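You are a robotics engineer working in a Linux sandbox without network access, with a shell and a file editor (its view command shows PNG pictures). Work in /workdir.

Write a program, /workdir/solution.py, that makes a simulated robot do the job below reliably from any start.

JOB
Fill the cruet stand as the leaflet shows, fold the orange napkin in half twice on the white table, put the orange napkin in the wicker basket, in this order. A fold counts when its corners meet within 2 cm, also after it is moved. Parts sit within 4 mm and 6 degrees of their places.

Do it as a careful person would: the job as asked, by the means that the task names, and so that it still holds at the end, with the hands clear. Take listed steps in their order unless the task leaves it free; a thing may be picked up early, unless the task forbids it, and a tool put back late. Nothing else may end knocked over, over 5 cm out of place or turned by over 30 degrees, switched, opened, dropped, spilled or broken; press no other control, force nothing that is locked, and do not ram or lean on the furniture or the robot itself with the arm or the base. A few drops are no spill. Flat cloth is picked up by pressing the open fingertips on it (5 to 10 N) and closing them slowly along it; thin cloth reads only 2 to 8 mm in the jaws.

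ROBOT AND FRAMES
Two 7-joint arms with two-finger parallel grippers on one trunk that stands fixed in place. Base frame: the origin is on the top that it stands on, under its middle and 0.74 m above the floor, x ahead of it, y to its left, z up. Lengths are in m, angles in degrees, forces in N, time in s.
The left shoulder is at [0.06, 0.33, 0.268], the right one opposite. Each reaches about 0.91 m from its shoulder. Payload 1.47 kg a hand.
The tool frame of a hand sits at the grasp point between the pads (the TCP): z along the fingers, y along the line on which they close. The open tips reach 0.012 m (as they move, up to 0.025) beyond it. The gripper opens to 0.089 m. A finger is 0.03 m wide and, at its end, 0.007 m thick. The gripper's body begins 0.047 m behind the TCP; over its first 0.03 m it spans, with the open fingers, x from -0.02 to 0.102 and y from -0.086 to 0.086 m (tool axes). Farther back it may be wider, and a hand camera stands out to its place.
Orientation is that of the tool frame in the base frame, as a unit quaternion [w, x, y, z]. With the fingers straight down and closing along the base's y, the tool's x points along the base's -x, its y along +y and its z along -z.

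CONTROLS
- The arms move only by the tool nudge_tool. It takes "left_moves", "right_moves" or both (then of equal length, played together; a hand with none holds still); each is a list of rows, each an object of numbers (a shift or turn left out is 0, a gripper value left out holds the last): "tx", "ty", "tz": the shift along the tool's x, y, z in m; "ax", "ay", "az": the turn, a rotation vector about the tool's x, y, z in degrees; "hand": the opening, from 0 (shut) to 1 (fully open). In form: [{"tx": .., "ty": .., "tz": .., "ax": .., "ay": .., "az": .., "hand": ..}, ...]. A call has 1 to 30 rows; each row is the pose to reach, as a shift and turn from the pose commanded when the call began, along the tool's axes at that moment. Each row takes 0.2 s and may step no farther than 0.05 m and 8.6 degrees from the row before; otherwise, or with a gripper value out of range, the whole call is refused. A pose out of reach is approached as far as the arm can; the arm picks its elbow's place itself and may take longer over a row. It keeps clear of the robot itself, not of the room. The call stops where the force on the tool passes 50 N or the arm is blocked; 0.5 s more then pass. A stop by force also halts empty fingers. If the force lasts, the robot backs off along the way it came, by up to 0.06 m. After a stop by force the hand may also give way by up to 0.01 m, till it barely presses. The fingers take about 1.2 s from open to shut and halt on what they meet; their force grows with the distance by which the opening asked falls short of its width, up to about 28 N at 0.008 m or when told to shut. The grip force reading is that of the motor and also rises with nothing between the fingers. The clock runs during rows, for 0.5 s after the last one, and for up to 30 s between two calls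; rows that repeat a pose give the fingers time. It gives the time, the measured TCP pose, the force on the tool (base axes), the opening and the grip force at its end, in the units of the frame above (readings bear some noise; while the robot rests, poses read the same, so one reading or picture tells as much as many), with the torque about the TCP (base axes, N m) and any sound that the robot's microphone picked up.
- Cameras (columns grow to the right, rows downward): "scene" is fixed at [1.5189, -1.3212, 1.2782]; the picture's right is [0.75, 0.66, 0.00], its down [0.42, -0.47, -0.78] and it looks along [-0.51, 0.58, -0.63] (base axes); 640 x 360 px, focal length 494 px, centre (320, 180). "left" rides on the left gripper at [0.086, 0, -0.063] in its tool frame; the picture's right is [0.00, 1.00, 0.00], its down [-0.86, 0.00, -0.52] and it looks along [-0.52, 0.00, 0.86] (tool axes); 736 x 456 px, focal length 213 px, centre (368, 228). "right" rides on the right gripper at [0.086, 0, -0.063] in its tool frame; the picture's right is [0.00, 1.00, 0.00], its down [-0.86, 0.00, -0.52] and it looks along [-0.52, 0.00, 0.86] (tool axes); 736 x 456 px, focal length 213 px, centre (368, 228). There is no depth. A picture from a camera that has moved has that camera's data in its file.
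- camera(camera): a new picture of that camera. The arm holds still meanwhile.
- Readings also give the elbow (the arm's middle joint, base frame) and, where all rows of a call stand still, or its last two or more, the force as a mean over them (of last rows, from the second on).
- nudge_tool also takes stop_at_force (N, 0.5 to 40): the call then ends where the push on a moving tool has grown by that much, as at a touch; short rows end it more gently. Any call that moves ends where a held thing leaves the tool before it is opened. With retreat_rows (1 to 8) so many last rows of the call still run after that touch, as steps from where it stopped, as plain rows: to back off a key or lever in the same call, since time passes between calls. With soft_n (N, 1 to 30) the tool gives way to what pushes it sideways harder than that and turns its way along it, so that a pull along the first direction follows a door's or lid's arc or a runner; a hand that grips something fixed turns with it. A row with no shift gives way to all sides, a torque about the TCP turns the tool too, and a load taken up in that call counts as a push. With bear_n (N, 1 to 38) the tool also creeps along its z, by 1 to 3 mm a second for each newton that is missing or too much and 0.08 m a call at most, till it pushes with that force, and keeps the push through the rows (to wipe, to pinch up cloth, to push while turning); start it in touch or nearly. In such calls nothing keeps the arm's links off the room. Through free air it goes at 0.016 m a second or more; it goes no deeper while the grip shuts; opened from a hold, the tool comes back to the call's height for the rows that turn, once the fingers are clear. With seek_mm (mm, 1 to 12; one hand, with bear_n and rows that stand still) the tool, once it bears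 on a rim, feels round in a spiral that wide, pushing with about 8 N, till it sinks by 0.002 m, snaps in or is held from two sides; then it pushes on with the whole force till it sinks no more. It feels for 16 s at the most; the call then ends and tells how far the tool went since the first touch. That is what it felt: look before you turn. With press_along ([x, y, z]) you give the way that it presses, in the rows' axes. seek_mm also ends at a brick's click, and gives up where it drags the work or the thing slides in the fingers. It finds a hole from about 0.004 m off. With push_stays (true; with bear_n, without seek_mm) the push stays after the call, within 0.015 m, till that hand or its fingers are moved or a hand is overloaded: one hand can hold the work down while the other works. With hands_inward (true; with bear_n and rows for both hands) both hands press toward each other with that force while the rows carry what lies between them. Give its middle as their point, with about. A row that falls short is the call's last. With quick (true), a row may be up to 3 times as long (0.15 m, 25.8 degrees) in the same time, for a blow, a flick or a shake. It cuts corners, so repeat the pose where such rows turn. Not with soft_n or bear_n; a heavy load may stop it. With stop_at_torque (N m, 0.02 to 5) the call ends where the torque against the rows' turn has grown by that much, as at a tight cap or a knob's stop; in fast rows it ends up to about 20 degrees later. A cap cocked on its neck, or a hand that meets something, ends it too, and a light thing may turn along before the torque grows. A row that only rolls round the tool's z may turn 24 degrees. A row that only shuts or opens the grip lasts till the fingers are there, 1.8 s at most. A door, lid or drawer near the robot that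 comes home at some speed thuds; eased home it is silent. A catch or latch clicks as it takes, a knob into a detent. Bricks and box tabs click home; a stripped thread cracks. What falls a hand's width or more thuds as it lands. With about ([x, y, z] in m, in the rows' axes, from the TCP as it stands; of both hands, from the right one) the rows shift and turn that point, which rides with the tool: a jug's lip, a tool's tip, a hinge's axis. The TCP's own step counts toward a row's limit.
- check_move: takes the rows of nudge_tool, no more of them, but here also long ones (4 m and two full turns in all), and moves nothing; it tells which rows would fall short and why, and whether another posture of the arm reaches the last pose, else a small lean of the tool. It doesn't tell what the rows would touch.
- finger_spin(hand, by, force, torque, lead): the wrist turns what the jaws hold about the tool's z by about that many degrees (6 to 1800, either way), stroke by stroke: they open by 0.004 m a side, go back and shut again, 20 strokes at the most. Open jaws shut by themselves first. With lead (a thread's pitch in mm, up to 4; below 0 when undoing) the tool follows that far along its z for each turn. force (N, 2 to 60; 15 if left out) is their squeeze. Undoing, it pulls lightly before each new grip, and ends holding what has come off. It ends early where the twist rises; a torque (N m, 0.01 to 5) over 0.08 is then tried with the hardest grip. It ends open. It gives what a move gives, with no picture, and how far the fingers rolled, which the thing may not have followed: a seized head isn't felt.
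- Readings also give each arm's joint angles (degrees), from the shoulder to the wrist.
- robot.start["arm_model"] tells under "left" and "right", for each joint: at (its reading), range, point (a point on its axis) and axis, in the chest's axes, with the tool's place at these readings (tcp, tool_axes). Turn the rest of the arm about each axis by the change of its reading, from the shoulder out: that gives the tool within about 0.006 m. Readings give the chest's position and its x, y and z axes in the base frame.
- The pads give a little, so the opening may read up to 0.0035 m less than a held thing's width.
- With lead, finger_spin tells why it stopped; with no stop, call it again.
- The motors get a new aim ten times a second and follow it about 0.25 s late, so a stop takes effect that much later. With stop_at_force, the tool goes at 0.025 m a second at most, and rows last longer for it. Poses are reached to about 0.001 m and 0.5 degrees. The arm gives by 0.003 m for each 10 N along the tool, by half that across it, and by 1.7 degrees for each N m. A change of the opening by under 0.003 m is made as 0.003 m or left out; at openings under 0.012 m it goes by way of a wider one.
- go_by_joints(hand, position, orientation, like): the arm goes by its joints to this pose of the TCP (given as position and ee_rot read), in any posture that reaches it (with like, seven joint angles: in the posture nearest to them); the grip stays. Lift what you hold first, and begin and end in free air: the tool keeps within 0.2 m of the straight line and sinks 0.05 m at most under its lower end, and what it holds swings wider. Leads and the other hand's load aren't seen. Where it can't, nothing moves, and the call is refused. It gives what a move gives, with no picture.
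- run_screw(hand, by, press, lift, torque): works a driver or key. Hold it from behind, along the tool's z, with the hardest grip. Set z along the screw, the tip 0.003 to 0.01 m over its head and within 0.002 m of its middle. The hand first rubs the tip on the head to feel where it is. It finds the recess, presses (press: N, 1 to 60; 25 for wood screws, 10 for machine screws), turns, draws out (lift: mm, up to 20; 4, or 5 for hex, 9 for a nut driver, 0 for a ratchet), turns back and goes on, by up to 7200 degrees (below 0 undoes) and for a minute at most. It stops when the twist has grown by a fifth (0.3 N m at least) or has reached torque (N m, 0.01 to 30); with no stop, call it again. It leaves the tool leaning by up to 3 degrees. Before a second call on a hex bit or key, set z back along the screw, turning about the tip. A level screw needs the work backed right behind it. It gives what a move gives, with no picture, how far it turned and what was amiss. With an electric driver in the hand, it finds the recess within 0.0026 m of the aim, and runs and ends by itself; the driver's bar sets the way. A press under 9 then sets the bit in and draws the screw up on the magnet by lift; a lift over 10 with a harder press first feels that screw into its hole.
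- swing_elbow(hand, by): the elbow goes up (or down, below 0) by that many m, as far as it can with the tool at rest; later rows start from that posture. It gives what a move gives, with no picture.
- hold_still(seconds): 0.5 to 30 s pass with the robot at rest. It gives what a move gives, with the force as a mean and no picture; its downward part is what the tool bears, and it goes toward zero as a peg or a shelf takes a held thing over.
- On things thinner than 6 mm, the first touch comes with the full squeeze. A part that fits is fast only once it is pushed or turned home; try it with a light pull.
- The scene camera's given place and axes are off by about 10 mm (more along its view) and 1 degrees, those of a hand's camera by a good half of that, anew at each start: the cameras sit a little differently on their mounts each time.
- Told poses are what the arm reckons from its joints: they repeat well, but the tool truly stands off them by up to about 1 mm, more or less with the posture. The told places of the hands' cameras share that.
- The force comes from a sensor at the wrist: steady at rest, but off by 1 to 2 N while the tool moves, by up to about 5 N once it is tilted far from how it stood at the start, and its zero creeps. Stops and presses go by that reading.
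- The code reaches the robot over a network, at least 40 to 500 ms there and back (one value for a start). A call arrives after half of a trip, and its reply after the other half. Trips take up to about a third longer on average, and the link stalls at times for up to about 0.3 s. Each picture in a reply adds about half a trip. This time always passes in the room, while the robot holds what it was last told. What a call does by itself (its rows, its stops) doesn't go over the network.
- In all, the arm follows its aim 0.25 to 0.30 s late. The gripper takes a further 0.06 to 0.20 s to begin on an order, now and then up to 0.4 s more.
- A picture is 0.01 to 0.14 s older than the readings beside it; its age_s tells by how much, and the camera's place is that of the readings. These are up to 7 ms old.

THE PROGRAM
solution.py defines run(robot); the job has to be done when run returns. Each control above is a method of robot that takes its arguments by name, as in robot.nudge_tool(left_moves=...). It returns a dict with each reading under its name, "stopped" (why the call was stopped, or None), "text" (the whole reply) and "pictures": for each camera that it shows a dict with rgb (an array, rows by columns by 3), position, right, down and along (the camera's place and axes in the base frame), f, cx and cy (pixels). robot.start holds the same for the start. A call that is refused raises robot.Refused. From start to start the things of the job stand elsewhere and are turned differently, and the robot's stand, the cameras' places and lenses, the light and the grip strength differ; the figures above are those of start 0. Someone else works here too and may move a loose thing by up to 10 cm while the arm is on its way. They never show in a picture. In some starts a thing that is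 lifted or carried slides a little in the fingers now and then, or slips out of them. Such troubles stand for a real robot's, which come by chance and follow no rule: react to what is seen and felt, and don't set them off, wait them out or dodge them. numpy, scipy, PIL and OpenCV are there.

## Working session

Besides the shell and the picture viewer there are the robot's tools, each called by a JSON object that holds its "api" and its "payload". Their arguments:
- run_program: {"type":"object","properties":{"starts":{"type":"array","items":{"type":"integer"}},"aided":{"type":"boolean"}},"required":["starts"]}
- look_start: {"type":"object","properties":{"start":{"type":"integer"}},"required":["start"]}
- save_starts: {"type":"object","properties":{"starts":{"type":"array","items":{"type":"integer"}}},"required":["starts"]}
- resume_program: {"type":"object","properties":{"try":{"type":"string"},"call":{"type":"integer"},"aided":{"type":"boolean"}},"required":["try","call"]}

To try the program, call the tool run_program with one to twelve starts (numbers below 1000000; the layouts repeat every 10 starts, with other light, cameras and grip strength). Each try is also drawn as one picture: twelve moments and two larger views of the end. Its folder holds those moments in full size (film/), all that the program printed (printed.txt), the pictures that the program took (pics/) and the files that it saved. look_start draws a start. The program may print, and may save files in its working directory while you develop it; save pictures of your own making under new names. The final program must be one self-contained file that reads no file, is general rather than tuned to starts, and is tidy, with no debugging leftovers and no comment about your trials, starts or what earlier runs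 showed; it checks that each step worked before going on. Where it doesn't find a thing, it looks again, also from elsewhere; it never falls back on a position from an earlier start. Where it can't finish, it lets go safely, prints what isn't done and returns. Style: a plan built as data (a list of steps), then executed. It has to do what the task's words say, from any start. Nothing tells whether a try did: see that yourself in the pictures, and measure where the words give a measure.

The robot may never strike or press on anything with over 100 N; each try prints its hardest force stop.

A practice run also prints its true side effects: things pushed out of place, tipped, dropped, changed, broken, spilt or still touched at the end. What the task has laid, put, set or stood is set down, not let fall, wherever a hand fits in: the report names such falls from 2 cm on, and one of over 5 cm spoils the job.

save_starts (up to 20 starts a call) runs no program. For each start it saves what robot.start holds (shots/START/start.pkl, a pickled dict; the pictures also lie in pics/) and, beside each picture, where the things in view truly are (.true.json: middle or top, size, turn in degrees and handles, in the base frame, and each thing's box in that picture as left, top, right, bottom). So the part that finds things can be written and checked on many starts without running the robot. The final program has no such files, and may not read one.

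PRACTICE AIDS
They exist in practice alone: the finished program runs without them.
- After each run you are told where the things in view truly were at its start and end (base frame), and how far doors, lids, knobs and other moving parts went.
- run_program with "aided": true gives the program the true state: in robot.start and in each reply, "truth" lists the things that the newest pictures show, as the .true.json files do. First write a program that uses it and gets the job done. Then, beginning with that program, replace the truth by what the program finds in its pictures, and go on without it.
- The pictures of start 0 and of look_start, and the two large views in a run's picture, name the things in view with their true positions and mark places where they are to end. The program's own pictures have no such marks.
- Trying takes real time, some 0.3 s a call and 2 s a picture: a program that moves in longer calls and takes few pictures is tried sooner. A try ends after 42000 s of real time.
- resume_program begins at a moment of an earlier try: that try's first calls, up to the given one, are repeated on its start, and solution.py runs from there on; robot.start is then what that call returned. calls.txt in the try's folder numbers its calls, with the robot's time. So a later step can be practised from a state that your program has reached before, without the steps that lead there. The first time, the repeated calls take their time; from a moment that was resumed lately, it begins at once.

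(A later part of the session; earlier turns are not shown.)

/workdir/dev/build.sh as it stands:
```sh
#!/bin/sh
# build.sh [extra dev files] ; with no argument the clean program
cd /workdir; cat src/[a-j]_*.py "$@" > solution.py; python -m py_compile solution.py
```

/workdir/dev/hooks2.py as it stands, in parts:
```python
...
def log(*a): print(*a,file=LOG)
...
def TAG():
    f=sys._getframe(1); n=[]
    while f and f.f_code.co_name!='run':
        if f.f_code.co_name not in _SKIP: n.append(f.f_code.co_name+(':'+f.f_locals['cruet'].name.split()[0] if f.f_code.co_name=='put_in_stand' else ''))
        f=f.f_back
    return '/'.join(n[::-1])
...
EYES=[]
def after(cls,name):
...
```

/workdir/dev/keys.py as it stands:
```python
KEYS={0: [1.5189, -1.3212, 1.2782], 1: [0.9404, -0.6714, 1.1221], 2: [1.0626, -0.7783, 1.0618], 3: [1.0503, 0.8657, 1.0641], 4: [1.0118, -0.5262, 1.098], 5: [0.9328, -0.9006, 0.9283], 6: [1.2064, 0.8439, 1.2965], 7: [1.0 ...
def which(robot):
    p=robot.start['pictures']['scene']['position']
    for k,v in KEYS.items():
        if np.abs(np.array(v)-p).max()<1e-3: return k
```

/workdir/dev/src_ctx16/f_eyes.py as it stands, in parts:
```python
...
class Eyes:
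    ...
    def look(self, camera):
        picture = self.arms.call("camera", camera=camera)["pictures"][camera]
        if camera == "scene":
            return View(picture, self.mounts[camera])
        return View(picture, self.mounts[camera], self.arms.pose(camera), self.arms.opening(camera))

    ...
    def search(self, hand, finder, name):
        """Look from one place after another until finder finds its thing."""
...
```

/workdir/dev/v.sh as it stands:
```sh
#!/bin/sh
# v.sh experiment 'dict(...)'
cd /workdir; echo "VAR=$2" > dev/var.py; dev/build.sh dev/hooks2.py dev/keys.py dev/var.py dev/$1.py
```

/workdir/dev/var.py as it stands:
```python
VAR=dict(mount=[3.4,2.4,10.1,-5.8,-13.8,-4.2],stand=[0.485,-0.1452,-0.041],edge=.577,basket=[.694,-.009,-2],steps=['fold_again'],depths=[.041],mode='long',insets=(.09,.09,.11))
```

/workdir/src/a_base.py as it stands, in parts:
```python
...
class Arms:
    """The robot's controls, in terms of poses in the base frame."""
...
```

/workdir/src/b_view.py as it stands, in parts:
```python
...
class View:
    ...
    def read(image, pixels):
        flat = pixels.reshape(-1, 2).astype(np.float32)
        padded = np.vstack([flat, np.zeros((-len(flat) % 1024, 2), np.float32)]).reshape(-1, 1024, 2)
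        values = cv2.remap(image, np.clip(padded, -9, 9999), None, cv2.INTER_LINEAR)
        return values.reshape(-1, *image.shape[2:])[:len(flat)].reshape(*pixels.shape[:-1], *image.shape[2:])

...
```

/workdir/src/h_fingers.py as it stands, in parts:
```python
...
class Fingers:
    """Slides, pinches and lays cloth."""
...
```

View /workdir/dev/m.png

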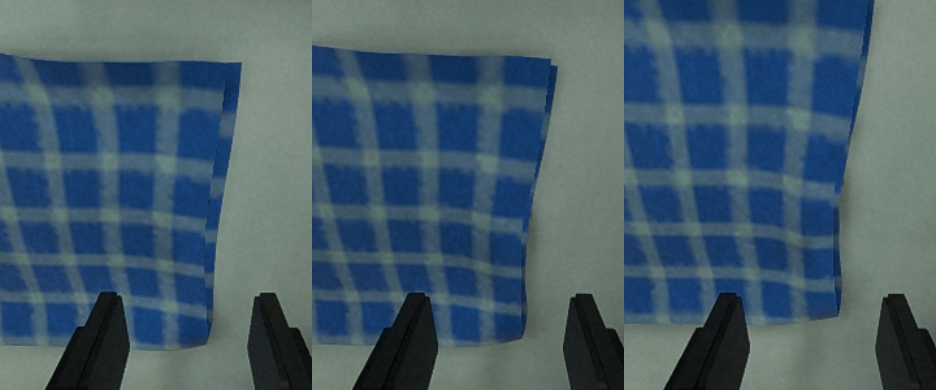

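```bash
cd /workdir; dev/v.sh e38 "$(cat dev/b107),depths=[.041],mode='iron',insets=(.09,.09,.11))"
```

```text
(no output)
```

{"api": "resume_program", "payload": {"try": "057_start107", "call": 214, "aided": true}}

```text
start 107: the program ran to its end; ended at 517 s after 76 calls; force stops 0; side effects: none; picture: runs/065_start107/film.png
truly, at the start (base frame, m): cruet stand middle [0.485, -0.145, 0.082], turned 90.0 degrees; table oil bottle middle [0.654, -0.334, 0.068], turned 94.0 degrees; green sauce bottle middle [0.744, -0.328, 0.068], turned 94.0 degrees; table vinegar bottle middle [0.565, -0.341, 0.068], turned 94.0 degrees; table salt shaker middle [0.625, -0.412, 0.037], turned 94.0 degrees; table pepper shaker middle [0.764, -0.402, 0.037], turned 94.0 degrees; table paprika shaker middle [0.555, -0.416, 0.037], turned 94.0 degrees; toothpick holder middle [0.694, -0.407, 0.037], turned 94.0 degrees; orange napkin middle [0.653, 0.349, 0.0], its own corners [[0.836, 0.179, 0.001], [0.821, 0.522, 0.001], [0.479, 0.513, 0.001], [0.494, 0.17, 0.001]], 100% lying open; white table top [0.39, -0.025, 0.0], turned 90.0 degrees; wicker basket inside top [0.694, -0.009, 0.004], turned 88.0 degrees; cruet leaflet middle [0.227, -0.361, 0.133], turned 92.0 degrees
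truly, at the end (base frame, m): cruet stand middle [0.485, -0.144, 0.082], turned 90.0 degrees; table oil bottle middle [0.46, -0.216, 0.078], turned 95.0 degrees; green sauce bottle middle [0.461, -0.145, 0.078], turned 95.0 degrees; table vinegar bottle middle [0.461, -0.072, 0.078], turned 95.0 degrees; table salt shaker middle [0.527, -0.229, 0.047], turned 101.0 degrees; table pepper shaker middle [0.526, -0.173, 0.047], turned 99.0 degrees; table paprika shaker middle [0.527, -0.117, 0.047], turned 103.0 degrees; toothpick holder middle [0.528, -0.061, 0.047], turned 102.0 degrees; orange napkin middle [0.438, 0.202, 0.002], its own corners [[0.514, 0.025, 0.001], [0.517, 0.369, 0.001], [0.523, 0.367, 0.002], [0.516, 0.028, 0.005]], 52% lying open; white table top [0.39, -0.025, 0.0], turned 90.0 degrees; wicker basket inside top [0.694, -0.009, 0.004], turned 88.0 degrees; brown cruet tray middle [0.657, -0.367, 0.006], turned 94.0 degrees; cruet leaflet middle [0.227, -0.361, 0.133], turned 92.0 degrees
F1 R (0,6,8) L (6,-2) | o 12.4 BAD o 10.4 BAD o 10.8 BAD F2 (2,3) (9,342) (3,344) MAX 344 z 18 | the napkin's end could not be picked up
```

```bash
cd /workdir; cat > dev/t42.py <<'E'
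import sys,re,glob,numpy as np
for run in sys.argv[1].split(','):
  for d in sorted(glob.glob(f'/workdir/runs/{run}_start*')):
    try: L=open(d+'/log.txt').read().splitlines()
    except: continue
    g=lambda l,k:np.array(eval(re.search(k+r'(\[.*?\])',l).group(1))); P=lambda l:g(l,r'L\d+ '); o=lambda l:float(re.search(r' o([\d.]+)',l).group(1))
    for i,l in enumerate(L):
        if 'fold_again' in l and '/_level' in l and '_level' not in L[i+1]:
            j=i
            while '_level' in L[j]: j-=1
            own=[x for x in L[:i] if x.startswith('## see')][-1]; n=np.array(eval(own.split('own ')[1]))
            u=(n[3]-n[2])[:2]; u/=np.linalg.norm(u); v=np.array([u[1],-u[0]]); inner=P(l)[:2]+u*o(l)/2
            bal=[]
            for m in L[j+1:i+1]:
                F=g(m,' F')-g(L[j],' F'); M=g(m,' M')-g(L[j],' M'); M=M-np.cross([0,0,-.022],F); bal.append(round(float(-(M[:2]@v)/max(F[2],2)/(o(m)/2+.003)),1))
            print(d[14:].replace('start',''),'bot%d top%d z%d in%d'%(1000*(inner-n[2,:2])@u,1000*(inner-n[0,:2])@u,1000*n[0,2],-1000*(inner-n[2,:2])@v),'bal',bal,'tcp%.1f'%(1000*P(l)[2]),'end',(1000*(P(L[i+1])[:2]-inner)@u).round(),(1000*P(L[i+1])[2]).round(1),'o%.1f'%(1000*o(L[i+2])))
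E
python dev/t42.py 060,061,062,063,064,065,053
```

```text
060_107 bot46 top40 z9 in87 bal [-0.1] tcp23.6 end -2.0 25.9 o12.1
060_107 bot47 top43 z6 in106 bal [-0.3] tcp23.5 end -2.0 25.9 o11.2
060_107 bot56 top53 z2 in108 bal [-0.2] tcp23.3 end -2.0 26.0 o12.4
060_107 bot50 top48 z2 in124 bal [-0.4] tcp23.4 end -1.0 25.7 o10.1
060_107 bot53 top51 z2 in88 bal [-0.5, -0.4] tcp23.2 end -2.0 25.7 o3.6
061_107 bot52 top46 z9 in88 bal [0.3] tcp22.3 end -1.0 25.6 o4.0
062_107 bot45 top39 z9 in87 bal [-0.5, -0.4] tcp23.4 end -2.0 25.6 o3.6
063_107 bot41 top35 z9 in88 bal [0.2] tcp24.2 end -2.0 25.8 o2.9
063_107 bot52 top51 z2 in89 bal [0.2] tcp22.9 end -1.0 25.5 o4.0
064_107 bot46 top40 z9 in87 bal [-0.1] tcp23.6 end -2.0 25.9 o12.1
064_107 bot52 top48 z6 in86 bal [-0.3] tcp23.0 end -2.0 26.0 o11.5
064_107 bot52 top50 z5 in106 bal [-0.3] tcp23.1 end -2.0 26.0 o3.6
065_107 bot46 top40 z9 in86 bal [-0.6, -0.1] tcp23.3 end -2.0 25.8 o12.4
065_107 bot51 top47 z6 in88 bal [-0.0] tcp22.7 end -2.0 25.7 o10.4
065_107 bot50 top46 z5 in106 bal [-0.1] tcp22.9 end -1.0 25.8 o10.8
053_13 bot46 top52 z6 in78 bal [-0.1] tcp24.8 end -1.0 27.0 o4.4
053_24 bot48 top45 z3 in89 bal [0.5, -0.3] tcp23.8 end -1.0 26.1 o4.4
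053_29 bot47 top43 z6 in90 bal [-0.7, 0.8, -0.1] tcp23.7 end -1.0 26.0 o4.0
053_30 bot48 top45 z8 in88 bal [-0.1] tcp23.7 end -2.0 25.9 o4.1
053_38 bot48 top44 z7 in89 bal [-0.4] tcp23.7 end -2.0 26.0 o4.0
053_39 bot47 top43 z6 in90 bal [-0.0] tcp24.0 end -2.0 26.1 o4.0
053_41 bot48 top44 z5 in89 bal [0.1] tcp23.8 end -2.0 25.7 o4.4
053_42 bot46 top40 z3 in90 bal [-0.1] tcp23.4 end -2.0 25.9 o4.8
053_43 bot48 top45 z3 in89 bal [0.2] tcp23.7 end -1.0 25.9 o4.1
053_45 bot49 top46 z3 in91 bal [0.1] tcp23.9 end -2.0 26.3 o4.0
053_46 bot47 top43 z3 in90 bal [-0.2] tcp24.0 end -1.0 25.9 o4.6
```

```bash
cd /workdir; cat > dev/e39.py <<'E'
_pinch=Fingers.pinch
def pinch(s,p,at,inward):
    r=_pinch(s,p,at,inward); a=s.arms; EYES[0].look('left'); exec(VAR.get('post',''),globals(),locals()); return True
Fingers.pinch=pinch
@after(Fingers,'spread')
def _(s,r,*a): EYES[0].look('left')
_follow=Arms.follow
def follow(s,w,**k):
    r=_follow(s,w,**k)
    if 'lay_over' in TAG(): EYES[0].look('left')
    return r
Arms.follow=follow
E
cat dev/e38.py >> dev/e39.py; dev/v.sh e39 "$(cat dev/b107),depths=[.041],mode='long')"
```

```text
(no output)
```

{"api": "resume_program", "payload": {"try": "057_start107", "call": 214, "aided": true}}

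```text
start 107: the program ran to its end; ended at 429 s after 30 calls; force stops 0; side effects: none; picture: runs/066_start107/film.png
truly, at the start (base frame, m): cruet stand middle [0.485, -0.145, 0.082], turned 90.0 degrees; table oil bottle middle [0.654, -0.334, 0.068], turned 94.0 degrees; green sauce bottle middle [0.744, -0.328, 0.068], turned 94.0 degrees; table vinegar bottle middle [0.565, -0.341, 0.068], turned 94.0 degrees; table salt shaker middle [0.625, -0.412, 0.037], turned 94.0 degrees; table pepper shaker middle [0.764, -0.402, 0.037], turned 94.0 degrees; table paprika shaker middle [0.555, -0.416, 0.037], turned 94.0 degrees; toothpick holder middle [0.694, -0.407, 0.037], turned 94.0 degrees; orange napkin middle [0.653, 0.349, 0.0], its own corners [[0.836, 0.179, 0.001], [0.821, 0.522, 0.001], [0.479, 0.513, 0.001], [0.494, 0.17, 0.001]], 100% lying open; white table top [0.39, -0.025, 0.0], turned 90.0 degrees; wicker basket inside top [0.694, -0.009, 0.004], turned 88.0 degrees; cruet leaflet middle [0.227, -0.361, 0.133], turned 92.0 degrees
truly, at the end (base frame, m): cruet stand middle [0.485, -0.144, 0.082], turned 90.0 degrees; table oil bottle middle [0.46, -0.216, 0.078], turned 95.0 degrees; green sauce bottle middle [0.461, -0.145, 0.078], turned 95.0 degrees; table vinegar bottle middle [0.461, -0.072, 0.078], turned 95.0 degrees; table salt shaker middle [0.527, -0.229, 0.047], turned 101.0 degrees; table pepper shaker middle [0.526, -0.173, 0.047], turned 99.0 degrees; table paprika shaker middle [0.527, -0.117, 0.047], turned 103.0 degrees; toothpick holder middle [0.528, -0.061, 0.047], turned 102.0 degrees; orange napkin middle [0.44, 0.324, 0.005], its own corners [[0.52, 0.4, 0.003], [0.52, 0.401, 0.001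], [0.526, 0.399, 0.001], [0.523, 0.404, 0.001]], 27% lying open; white table top [0.39, -0.025, 0.0], turned 90.0 degrees; wicker basket inside top [0.694, -0.009, 0.004], turned 88.0 degrees; brown cruet tray middle [0.657, -0.367, 0.006], turned 94.0 degrees; cruet leaflet middle [0.227, -0.361, 0.133], turned 92.0 degrees; burger press plunger middle [0.49, 0.72, 0.302], slid to -0.0 (shut 0.0, open 0.085)
truly, parts that move: burger press plunger slides from 0 (shut) to 85 (open) mm: -0 at the start, -0 to -0 on the way, -0 at the end; salad spinner basket turns from 0 (shut) to 360 (open) degrees: -0 at the start, -0 to -0 on the way, -0 at the end
F1 R (0,6,8) L (6,-2) | o 9.2 BAD F2 (3,4) (6,-1) (0,1) MAX 6 z 36 |
```

```bash
cd /workdir; wc -l src/*.py
```

```text
  299 src/a_base.py
  123 src/b_view.py
  171 src/c_find.py
  144 src/d_cruetfind.py
   78 src/e_clothfind.py
  118 src/f_eyes.py
  376 src/g_cruets.py
  155 src/h_fingers.py
  227 src/i_napkin.py
   44 src/j_plan.py
 1735 total
```

```bash
cd /workdir; cat src/i_napkin.py
```

```text
# ------------------------------------------------------------------ the napkin

INSET = 0.065                # how far from its corners the napkin is taken for the first fold
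BEYOND = (0.001, 0.008)      # how far past the far hem the left and the right hand aim
STAGGER = 0.008              # how far to the right they aim, so that the layers end flush on that side
END_INSETS = (0.09, 0.11, 0.11, 0.125, 0.09)   # where the napkin's end is tried, in turn, for the second fold
OVER_RIM = 0.056             # the fingertips' height as they draw the napkin into the basket


def rectangle(half, place):
    """Points round the edge of a rectangle."""
    along, edge = np.linspace(-1, 1, 13), np.ones(13)
    points = np.vstack([np.c_[along, edge], np.c_[along, -edge], np.c_[edge, along], np.c_[-edge, along]])
    return points * half @ spin(place[2])[:2, :2].T + place[:2]


def room_for(half, place, obstacles):
    """How far a rectangle at place keeps from the points obstacles."""
    return box_distance((obstacles - place[:2]) @ spin(place[2])[:2, :2], half).min()


def arms_gap(left_grip, right_grip):
    """How far the right wrist keeps from the left forearm, with both hands upright over the table."""
    elbow, wrist = elbow_and_wrist("left", np.r_[left_grip, 0.33])
    return np.linalg.norm(np.cross(np.r_[right_grip, 0.33] - SHOULDER["left"] - wrist, unit(elbow - wrist)))


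class Napkin:
    """Folds the napkin and puts it away; the left hand does all but the first fold alone."""

    hand = "left"

    def __init__(self, arms, eyes):
        self.arms, self.eyes, self.fingers = arms, eyes, Fingers(arms)
        self.middle, self.facing, self.cloth = None, 0.0, None

    def see(self, height=0.22):
        """Look down on the napkin; returns it as a Cloth."""
        eyes = self.eyes
        for attempt in range(5):
            if self.middle is None:
                self.middle = eyes.search(self.hand, spot_napkin, "napkin")
            view = eyes.look_down(self.hand, self.middle, min(0.33, height + 0.03 * attempt))
            rim, true_edge = napkin_rim(view, self.middle, eyes.basket)
            if rim is None:
                self.middle = None
                continue
            cloth = Cloth(rim, self.facing)
            self.middle, self.facing = cloth.middle, cloth.turn
            eyes.table_edge = eyes.table_edge or find_table_edge(view)
            if true_edge.all():
                return cloth
        raise Trouble("the napkin does not show as a whole")

    def see_basket(self):
        eyes = self.eyes
        for _ in range(3):
            if eyes.basket is not None:
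                spot = eyes.basket[:2] + [-0.05, 0.08]
                eyes.basket = find_basket(eyes.look_down(self.hand, spot, 0.24))
                if eyes.basket is not None:
                    return eyes.basket
            eyes.basket = eyes.search(self.hand, find_basket, "basket")
        raise Trouble("the basket does not show clearly")

    def obstacles(self):
        eyes = self.eyes
        return np.vstack([rectangle(BASKET_HALF, eyes.basket), rectangle(BOARD_HALF, eyes.stand),
                          SHOULDER["left"][:2] + 0.07 * np.array([heading(a) for a in range(0, 360, 15)]),
                          np.c_[np.linspace(0, 0.9, 60), np.full(60, eyes.table_edge + 0.005)]])

    def bring(self, cloth, goal, height=0.22):
        """Slide the napkin to goal (its middle's x, y and its turn); returns it as it then lies."""
        obstacles = self.obstacles()
        for _ in range(4):
            start = np.r_[cloth.middle, cloth.turn]
            if np.linalg.norm((goal - start) * [1, 1, 0.003]) < 0.012:
                return cloth
            via = detour(start, goal, lambda place: room_for(cloth.size / 2, place, obstacles), 0.03)
            offset = [0, 0, -10 - (start[2] + goal[2]) / 2]
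            self.fingers.slide(self.hand, [start + offset, via + offset, goal + offset])
            self.middle, self.facing = goal[:2], goal[2]
            cloth = self.see(height)
        raise Trouble("the napkin does not slide to where it is needed")

    def take(self, pinch, cloth, hems, inward, side):
        """Pinch up the hems, if the napkin still lies as cloth; returns whether they are held."""
        fingers = self.fingers
        fingers.poise(pinch, hems, inward, side)
        hems = {hand: self._hem_close_up(hand, cloth, hem, inward) for hand, hem in hems.items()}
        if any(hem is None for hem in hems.values()):
            return False
        at = fingers.poise(pinch, hems, inward, side)
        if fingers.pinch(pinch, at, inward):
            return True
        fingers.smooth_out(hems, -inward)
        return False

    def _hem_close_up(self, hand, cloth, hem, inward):
        """Where the hem is, as seen from just above it; None if the napkin has been moved."""
        rim, true_edge = napkin_rim(self.eyes.look(hand), cloth.middle, self.eyes.basket)
        near = [] if rim is None else rim[true_edge & (np.linalg.norm(rim - hem, axis=1) < 0.1)]
        if len(near) < 30 or np.percentile(KDTree(cloth.rim).query(near)[0], 70) > 0.012:
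            return None
        depth, aside = ((near - hem) @ spin(bearing(inward))[:2, :2]).T
        depth = depth[np.abs(aside) < 0.02]
        return hem + inward * np.percentile(depth, 10) if len(depth) > 10 else None

    def _bench(self):
        """The place for the first fold: clear of things, and within easy reach of both hands."""
        eyes, left, right = self.eyes, SHOULDER["left"][:2], SHOULDER["right"][:2]
        half = np.full(2, NAPKIN_HALF)
        basket, stand = rectangle(BASKET_HALF, eyes.basket), rectangle(BOARD_HALF, eyes.stand)

        def cost(place):
            h = NAPKIN_HALF
            left_grip, right_grip, right_end, *outermost = place[:2] + np.array([
                (0.019 - h, h - INSET), (0.019 - h, INSET - h), (h + 0.02, INSET - h),
                (0.019 - h, h - INSET + 0.11), (h, h - INSET + 0.11), (-h, h + 0.01)]) @ spin(place[2])[:2, :2].T
            room = room_for(half, place, basket)
            beyond = np.linalg.norm(np.vstack([basket, stand]) - right_end, axis=1).min()
            stretch = np.linalg.norm(right_end - right)
            spare = [room - 0.024, room_for(half, place, stand) - 0.03, room_for(half, place, left[None]) - 0.11,
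                     eyes.table_edge - 0.025 - max(y for _, y in outermost), np.linalg.norm(right_grip - left) - 0.16,
                     beyond - 0.033, arms_gap(left_grip, right_grip) - 0.128, 0.805 - stretch]
            return (np.square(np.minimum(spare, 0) / 0.008).sum() + 2 * max(0, 0.035 - room)
                    + 6 * max(0, 0.044 - beyond)
                    + 10 * max(0, 0.255 - np.linalg.norm(left_grip - left))
                    + 2 * max(0, right_grip[1] - left[1])
                    + max(stretch, 0.62) + 5 * max(0, stretch - 0.76)
                    + 1.5 * max(np.linalg.norm(right_grip - right), 0.69) + 0.0003 * abs(place[2]))

        bounds = (0.35, 0.5), (eyes.table_edge - 0.4, eyes.table_edge - 0.2), (-35, 0)
        return differential_evolution(cost, bounds, strategy="rand1bin", tol=5e-4, seed=0, polish=False).x

    def fold_once(self):
        """Lay the near hem over onto the far one, with both hands."""
        arms, eyes = self.arms, self.eyes
        eyes.park("right")
        self.see_basket()
        for _ in range(4):
            cloth = self.see(0.28)
            if eyes.table_edge is None:
                eyes.table_edge = eyes.search(self.hand, find_table_edge, "table's edge")
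            cloth = self.bring(cloth, self._bench(), 0.26)
            near_right, near_left, far_right, far_left = (cloth.corner(a, b) for a in (-1, 1) for b in (-1, 1))
            side = bearing(near_left - near_right + far_left - far_right)
            forward, across = heading(side - 90), heading(side)
            hems = {"left": near_left - INSET * across, "right": near_right + INSET * across}
            far = {"left": far_left + (far_right - far_left) * INSET / (2 * NAPKIN_HALF) + BEYOND[0] * forward,
                   "right": far_right + (far_left - far_right) * INSET / (2 * NAPKIN_HALF) + BEYOND[1] * forward}
            if arms.pose("right").p[1] < -0.25:
                arms.glide({"right": reaching("right", [0.5, -0.2, 0.31], 90)})
            if self.take(SINGLE_HEM, cloth, hems, forward, side):
                break
            self._clear_right_hand()
        else:
            raise Trouble("the napkin's hem could not be picked up")
        grips = {hand: tip_of(arms.pose(hand))[:2] for hand in HANDS}
        ends = {hand: grips[hand] + forward * ((far[hand] - grips[hand]) @ forward) - STAGGER * across
                for hand in HANDS}
        self.fingers.lay_over(FIRST_LAY, ends, forward, side)
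        self._clear_right_hand()
        self.middle = self.middle + forward * NAPKIN_HALF / 2
        self._check_size(self.see(), (NAPKIN_HALF, 2 * NAPKIN_HALF))

    def _clear_right_hand(self):
        self.arms.rise("right", 0.24)
        self.eyes.park("right")

    def _check_size(self, cloth, size):
        self.cloth = cloth
        if np.abs(cloth.size - size - 0.008).max() > 0.025:
            raise Trouble("the folded napkin measures %.0f by %.0f cm" % tuple(100 * cloth.size))

    def fold_again(self):
        """Lay the right end over onto the left one."""
        cloth, hand = self.cloth, self.hand
        place = np.array([0.44, max(self.eyes.table_edge - 0.325, self.eyes.stand[1] + 0.345), 0.0])
        for inset in END_INSETS:
            cloth = self.bring(cloth, place)
            start, end = cloth.corner(1, -1), cloth.corner(1, 1)
            forward = unit(end - start)
            side = bearing(forward) - 90
            hem = start + inset * unit(cloth.corner(-1, -1) - start)
            if self.take(DOUBLE_HEM, cloth, {hand: hem}, forward, side):
                break
            cloth = self.see()
        else:
            raise Trouble("the napkin's end could not be picked up")
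        end = end + heading(side) * ((hem - start) @ heading(side) + 0.001)
        self.fingers.lay_over(SECOND_LAY, {hand: end}, forward, side)
        self.middle = self.middle + forward * NAPKIN_HALF / 2
        self._check_size(self.see(0.17), (NAPKIN_HALF, NAPKIN_HALF))

    def put_in_basket(self):
        """Take the napkin by the corner where its creases meet, and draw it in over the rim."""
        arms, hand = self.arms, self.hand
        for _ in range(4):
            basket = self.see_basket()
            frame = spin(basket[2])[:2, :2]
            cloth = self.bring(self.see(0.17), np.r_[basket[:2] + frame @ [0.0, 0.292], basket[2] + 40], 0.17)
            forward = heading(cloth.turn - 135)
            corner = cloth.corner(-1, -1)
            corner = corner + forward * ((cloth.rim - corner) @ forward).max()
            basket_stays = np.linalg.norm((self.see_basket() - basket)[:2]) < 0.008
            if basket_stays and self.take(CLOSED_CORNER, cloth, {hand: corner}, -forward, cloth.turn - 45):
                break
        else:
            raise Trouble("the folded napkin could not be picked up")
        grip, via = tip_of(arms.pose(hand))[:2], basket[:2] + frame @ [0.03, 0.07]
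        diagonal = heading(basket[2] - 135)
        end = basket[:2] + diagonal * (0.132 - CLOSED_CORNER.depth)

        def at(place, height, turned=1.0):
            return reaching(hand, np.r_[place, height], cloth.turn - 45 + turned * (basket[2] - cloth.turn))

        arms.move(hand, at(grip, 0.04, 0), step=0.008)
        arms.move(hand, at(grip + 0.01 * forward, OVER_RIM, 0), at((grip + via) / 2, OVER_RIM, 0),
                  at(via, OVER_RIM, 0.6), at(end - 0.075 * diagonal, OVER_RIM), step=0.012)
        arms.move(hand, at(end - 0.025 * diagonal, 0.05), at(end, 0.018), step=0.01)
        self.fingers.spread([hand], diagonal, 0.036)
        rim, _ = napkin_rim(self.eyes.look_down(hand, basket[:2], 0.2), basket[:2])
        if rim is None or box_distance((rim - basket[:2]) @ frame, BASKET_HALF).max() > 0.005:
            raise Trouble("the napkin does not lie inside the basket")
```

```bash
cd /workdir; cat src/h_fingers.py src/j_plan.py src/f_eyes.py
```

```text
# ------------------------------------------------------------------ handling cloth

# A pinch sets one finger on the cloth (depth in from the hem) and the other on the table (outside it).
# The hand is rolled till the load on the two, from -1 (all on the inner) to 1 (all on the outer), lies
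# within balance. The outer finger then sweeps the hem up against the inner one, pressing with bear;
# follow is the share of the fingers' growing reach that the hand makes up for by rising.
# With all layers in the jaws, the opening lies within reads.
Pinch = namedtuple("Pinch", "depth outside thickness bear balance follow reads")
SINGLE_HEM = Pinch(0.045, 0.006, 0.001, 6, (-0.35, 0.35), 1.0, (0.0012, 0.006))
DOUBLE_HEM = Pinch(0.044, 0.008, 0.0014, 6, (-0.4, 0.4), 1.0, (0.0036, 0.008))
CLOSED_CORNER = Pinch(0.04, 0.012, 0.0015, 8, (-0.6, -0.1), 0.7, (0.0015, 0.03))

# The hems come down to height, short of where they are to lie, and are brushed over by stroke.
Lay = namedtuple("Lay", "height short stroke")
FIRST_LAY, SECOND_LAY = Lay(0.0065, 0.036, 0.036), Lay(0.0075, 0.049, 0.025)


class Fingers:
    """Slides, pinches and lays cloth."""

    def __init__(self, arms):
        self.arms = arms
        self.table = dict.fromkeys(HANDS, 0.0)   # the height at which each hand last felt the table

    def slide(self, hand, places):
        """Press on the cloth and lead it through places, each its middle's x, y and the hand's side."""
        def over(place, height):
            return reaching(hand, np.r_[place[:2], height], place[2], pitch_only=True)

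        arms = self.arms
        arms.glide({hand: reaching(hand, np.r_[places[0][:2], 0.16], places[0][2])}, 0.07)
        arms.move(hand, over(places[0], 0.06), over(places[0], 0.025))
        arms.move(hand, over(places[0], 0.0), step=0.008)
        arms.settle(hand, bear_n=5)
        for here, there in zip(places, places[1:]):
            height = lowest(arms.pose(hand))
            count = max(1, int(abs(there[2] - here[2]) / 4))
            arms.move(hand, *[over(here + (there - here) * k / count, height) for k in range(1, count + 1)],
                      step=0.02, bear_n=5)
        arms.rise(hand, 0.12)

    def poise(self, pinch, hems, inward, side):
        """Bring the hands over their places at the hems; returns their poses as a function of height."""
        opening = pinch.depth + pinch.outside
        middles = {hand: hem + inward * (pinch.depth - opening / 2) for hand, hem in hems.items()}
        roll = -inward * np.degrees(np.arctan(pinch.thickness / (opening + FINGER_END)))

        def at(height):
            return {hand: reaching(hand, np.r_[middle, height], side, roll, True) for hand, middle in middles.items()}

        if max(np.linalg.norm(self.arms.pose(hand).p[:2] - middles[hand]) for hand in hems) > 0.04 or \
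                max(abs(wrap(side_and_lean(self.arms.pose(hand).R)[0] - side)) for hand in hems) > 20:
            self.arms.glide({hand: reaching(hand, np.r_[middle, TRAVEL_HEIGHT], side)
                             for hand, middle in middles.items()}, opening)
        self.arms.follow([at(0.06)], step=0.03, opening=opening)
        return at

    def pinch(self, pinch, at, inward):
        """Take up the hems; returns whether each hand holds as much cloth as it should."""
        arms, opening, hands = self.arms, pinch.depth + pinch.outside, list(at(0.03))
        arms.follow([at(0.032)], step=0.03)
        if any(abs(arms.opening(hand) - opening) > 0.002 for hand in hands):
            arms.grip(hands, opening)
        arms.follow([at(0.008 + pinch.thickness + finger_reach(opening) - TIP)], step=0.008)
        self._level(pinch, hands, inward)
        for hand in hands:
            self.table[hand] = lowest(arms.pose(hand)) + TIP - finger_reach(opening) - 0.0006
        arms.call("nudge_tool", **{hand + "_moves": self._sweep(pinch, hand, inward) for hand in hands},
                  bear_n=pinch.bear)
        ease = [{"tz": -rise, "hand": 0.0} for rise in (0.002, 0.004, 0.005, 0.005, 0.006, 0.006)]
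        arms.call("nudge_tool", **{hand + "_moves": ease for hand in hands})
        return all(pinch.reads[0] <= arms.opening(hand) <= pinch.reads[1] for hand in hands)

    def _level(self, pinch, hands, inward):
        arms, opening = self.arms, pinch.depth + pinch.outside
        unloaded = {hand: arms.wrench(hand) for hand in hands}
        rolls = dict.fromkeys(hands, 0.0)
        for attempt in range(10):
            moves = {hand + "_moves": [{"ax": rolls[hand]}] * (4 if attempt else 6) for hand in hands}
            arms.call("nudge_tool", **moves, bear_n=pinch.bear, push_stays=True)
            for hand in hands:
                R = arms.pose(hand).R
                force, torque = arms.wrench(hand) - unloaded[hand]
                torque -= np.cross(R[:, 2] * finger_reach(opening), force)
                sense = np.sign(R[:2, 1] @ inward)
                balance = sense * (torque @ R[:, 0]) / max(force[2], 2) / (opening / 2 + 0.003)
                good = balance <= pinch.balance[1] and (balance >= pinch.balance[0] or attempt >= 5)
                error = np.clip(balance - np.mean(pinch.balance), -1, 1)
                rolls[hand] = 0.0 if good else float(sense * error * 0.035 / (opening + FINGER_END))
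            if not any(rolls.values()):
                return

    def _sweep(self, pinch, hand, inward):
        """Rows that shut the hand while its inner fingertip stays put and the outer one stays on the table."""
        R, start = self.arms.pose(hand).R, self.arms.opening(hand)
        sense = np.sign(R[:2, 1] @ inward)
        drop = max(0.0, np.tan(np.radians(-inward @ side_and_lean(R)[1]))) * (
            pinch.depth + pinch.outside + FINGER_END)

        def fingertip(opening):
            return np.array([0, sense * opening / 2, pinch.follow * finger_reach(opening)])

        def slope(opening):
            return np.degrees(np.arctan(drop / (opening + FINGER_END)))

        rows = []
        for opening in np.linspace(start, 0, int(start / 0.005) + 1)[1:]:
            roll = -sense * (slope(max(opening, 0.02)) - slope(start))
            x, y, z = fingertip(start) - Rotation.from_euler("x", roll, degrees=True).apply(fingertip(opening))
            rows.append({"tx": x, "ty": y, "tz": z, "ax": roll,
                         "hand": max(opening, 0.014) / FULL_OPENING if opening else 0.0})
        return rows + rows[-1:] * 3

    def spread(self, hands, forward, opening):
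        """Open the hands so that the rear finger stays put and the other one pushes the hem forward."""
        moves = {}
        for hand in hands:
            R, rows = self.arms.pose(hand).R, []
            for width in np.linspace(0.004, opening, 6)[1:]:
                x, y, z = R.T @ np.r_[forward * width / 2, abs(R[2, 1]) * width / 2]
                rows.append({"tx": x, "ty": y, "tz": z, "hand": max(width, 0.014) / FULL_OPENING})
            moves[hand + "_moves"] = rows + rows[-1:] * 2
        self.arms.call("nudge_tool", **moves)

    def stroke(self, hands, way):
        """Brush the standing hems over along way, then lift off."""
        poses = {hand: self.arms.pose(hand) for hand in hands}
        self.arms.release([{hand: shifted(pose, np.r_[way * share, z]) for hand, pose in poses.items()}
                           for share, z in ((0, 0.005), (0.55, 0.005), (1, 0), (1, 0.03))], step=0.008)

    def smooth_out(self, hands, outward):
        """Let go of hems that were badly caught, and lay them flat again."""
        self.spread(hands, outward, 0.03)
        self.stroke(hands, outward * 0.025)

    def lay_over(self, lay, ends, forward, side):
        """Lift the pinched hems and lay them over, so that they come to lie at ends."""
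        arms = self.arms
        starts = {hand: tip_of(arms.pose(hand))[:2] for hand in ends}

        def at(places, ahead, z):
            return {hand: reaching(hand, np.r_[place + forward * ahead, z + self.table[hand]], side)
                    for hand, place in places.items()}

        arms.follow([at(starts, 0, 0.04)], step=0.008)
        arms.follow([at(starts, 0.015, 0.08), at(starts, 0.06, 0.14)], step=0.02)
        arms.follow([at(ends, -back, back - 0.033) for back in (0.16, 0.12, 0.085)], step=0.02)
        last = {hand: shifted(pose, np.r_[-forward * (lay.short + 0.02), 0])
                for hand, pose in at(ends, 0.02, lay.height).items()}
        arms.follow([at(ends, -0.06, 0.03), last], step=0.01)
        self.spread(ends, forward, 0.03)
        self.stroke(ends, forward * lay.stroke)
        arms.release([at(ends, -0.08, 0.17)], step=0.03)


# ------------------------------------------------------------------ the plan

Step = namedtuple("Step", "what action arguments", defaults=[()])


def make_plan(arms):
    eyes = Eyes(arms)
    cruets, napkin = Cruets(arms, eyes), Napkin(arms, eyes)
    return [Step("find the cruet stand", eyes.calibrate),
            Step("find the cruets", cruets.survey),
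            *[Step(f"put the {cruet.name} in its ring", cruets.put_in_stand, (cruet,)) for cruet in LEAFLET],
            Step("fold the napkin in half", napkin.fold_once),
            Step("fold the napkin in half again", napkin.fold_again),
            Step("put the napkin in the basket", napkin.put_in_basket)]


def let_go(arms):
    """Set down whatever the hands still hold, and lift them clear."""
    for hand in HANDS:
        try:
            if arms.state[hand + "_finger_force"] > 3:
                now = arms.pose(hand)
                arms.move(hand, shifted(now, -UP * max(0.0, tip_of(now)[2] - 0.01)), step=0.01, stop_at_force=3)
                arms.grip([hand], arms.opening(hand) + 0.02)
            arms.rise(hand, TRAVEL_HEIGHT)
        except Trouble as trouble:
            print(f"The {hand} hand could not be taken clear: {trouble}")


def run(robot):
    arms = Arms(robot)
    plan = make_plan(arms)
    for number, step in enumerate(plan):
        try:
            step.action(*step.arguments)
        except Trouble as trouble:
            print(f"Could not {step.what}: {trouble}")
            print("Not done: " + "; ".join(later.what for later in plan[number:]))
            break
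    else:
        print("The stand is filled, and the napkin lies folded in the basket.")
    let_go(arms)


# ------------------------------------------------------------------ looking

LOOKOUTS = {"left": ((0.55, 0.25), (0.55, 0.5), (0.6, 0.1), (0.42, 0.3)),
            "right": ((0.62, -0.4), (0.6, -0.2), (0.62, -0.55))}
# From where the stand is looked at to calibrate a camera: offsets from its middle, and the camera's side.
# The turns show how the camera is shifted and tipped; the views from far apart show how it is rolled.
STATIONS = {"left": (((0, 0.03), 90), ((0.03, -0.04), 0), ((0, 0), -90), ((0.03, 0.17), 0)),
            "right": (((0, 0), 90), ((0.03, 0.06), 0), ((0, -0.03), -90), ((0.03, -0.16), 0))}


class Eyes:
    """The cameras, and what they have shown of the things that stay on the table."""

    def __init__(self, arms):
        self.arms = arms
        self.mounts = {camera: np.zeros(6) for camera in ("scene", *HANDS)}
        self.stand = self.basket = self.table_edge = None

    def look(self, camera):
        picture = self.arms.call("camera", camera=camera)["pictures"][camera]
        if camera == "scene":
            return View(picture, self.mounts[camera])
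        return View(picture, self.mounts[camera], self.arms.pose(camera), self.arms.opening(camera))

    def look_from(self, hand, tip, side, lean=20):
        """Look with the fingertips at tip and the camera toward side; the lean turns the view straight down."""
        self.arms.rise(hand, min(tip[2], TRAVEL_HEIGHT))
        self.arms.glide({hand: reaching(hand, tip, side, -lean * heading(side))}, FULL_OPENING)
        return self.look(hand)

    def look_down(self, hand, spot, height):
        side = float(np.clip(bearing(np.asarray(spot) - SHOULDER[hand][:2]), -30, 30))
        return self.look_from(hand, [*(spot - 0.04 * heading(side)), height], side)

    def search(self, hand, finder, name):
        """Look from one place after another until finder finds its thing."""
        views = itertools.chain(map(self.look, (hand, "scene")),
                                (self.look_down(hand, np.array(spot), 0.31) for spot in LOOKOUTS[hand]))
        for view in views:
            found = finder(view)
            if found is not None:
                return found
        raise Trouble(f"the {name} is nowhere to be seen")

    def calibrate(self):
        """Find the stand, and from views of its rings the true mounts of the hands' cameras."""
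        arms = self.arms
        arms.follow([{hand: Pose(np.r_[arms.pose(hand).p[:2], 0.36], arms.pose(hand).R) for hand in HANDS}])
        right = arms.pose("right")
        arms.move("right", Pose(np.r_[0.5, right.p[1:]], right.R))
        self.stand = self.search("left", spot_stand, "cruet stand")
        self.park("left")
        self._calibrate("right", known=False)
        self._calibrate("left", known=True)

    def _calibrate(self, hand, known):
        for attempt in range(3):
            self.mounts[hand][:] = 0
            views = [self.look_from(hand, [*(self.stand[:2] + offset), 0.21 + 0.015 * attempt], side)
                     for offset, side in STATIONS[hand]]
            place = fit_mount(views, self.stand if known else None)
            if place is not None:
                self.stand = place
                return self.park(hand)
            self.stand, known = self.search(hand, spot_stand, "cruet stand"), False
        raise Trouble(f"the {hand} camera does not show the stand's rings clearly")

    def park(self, hand):
        y = max(self.stand[1] + 0.42, 0.3) if hand == "left" else min(self.stand[1] - 0.25, -0.3)
        self.arms.rise(hand, TRAVEL_HEIGHT)
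        self.arms.glide({hand: reaching(hand, [0.5, y, 0.28], 0)})

    def stand_stays(self, view, seated):
        """Whether the stand shows where it stood; a slight shift is taken note of."""
        place = fit_stand(view, self.stand, seated)
        shift = np.inf if place is None else np.linalg.norm(place[:2] - self.stand[:2])
        if 0.0025 < shift < 0.005:
            self.stand = place
        return shift < 0.005

    def find_stand_again(self, hand, seated):
        """Find the stand by its rings or, once the bottles hide those, by the outer two bottles."""
        def finder(view):
            if len(seated) < 3:
                return spot_stand(view)
            (first, sure), (last, surer) = (find_cruet([view], cruet, self.stand, 0.2, BOARD_TOP)
                                            for cruet in (LEAFLET[0], LEAFLET[2]))
            turn = wrap(bearing(last - first) - 90)
            middle = (first + last)[:2] / 2 - RINGS[1][0] * heading(turn)
            return np.r_[middle, turn] if min(sure, surer) > SURE else None

        for height in (0.2, 0.22, 0.19, 0.25):
            before = self.stand
            view = self.look_from(hand, [before[0] + 0.04, before[1], height], 0, 10)
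            rough = finder(view)
            self.stand = self.search(hand, finder, "cruet stand") if rough is None else rough
            place = fit_stand(view, self.stand, seated)
            if place is not None and np.linalg.norm(place[:2] - before[:2]) < 0.02:
                self.stand = place
                return
        raise Trouble("the stand does not show clearly")


def detour(start, goal, clearance, enough):
    """A place to go by, so that the way from start to goal keeps clear of things; places may hold a turn."""
    share = np.linspace(0, 1, 11)[:, None]
    enough = min(enough, clearance(start), clearance(goal))

    def cost(via):
        room = min(map(clearance, np.vstack([start + (via - start) * share, via + (goal - via) * share])))
        length = np.linalg.norm((via - start)[:2]) + np.linalg.norm((goal - via)[:2])
        return length - 20 * min(room, enough) + 1e-4 * np.linalg.norm(via - (start + goal) / 2)

    choices = [middle + np.arange(-0.15, 0.16, 0.03) for middle in (start + goal)[:2] / 2]
    choices += [np.linspace(first, last, 3) for first, last in zip(start[2:], goal[2:])]
    return min(map(np.array, itertools.product(*choices)), key=cost)
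```

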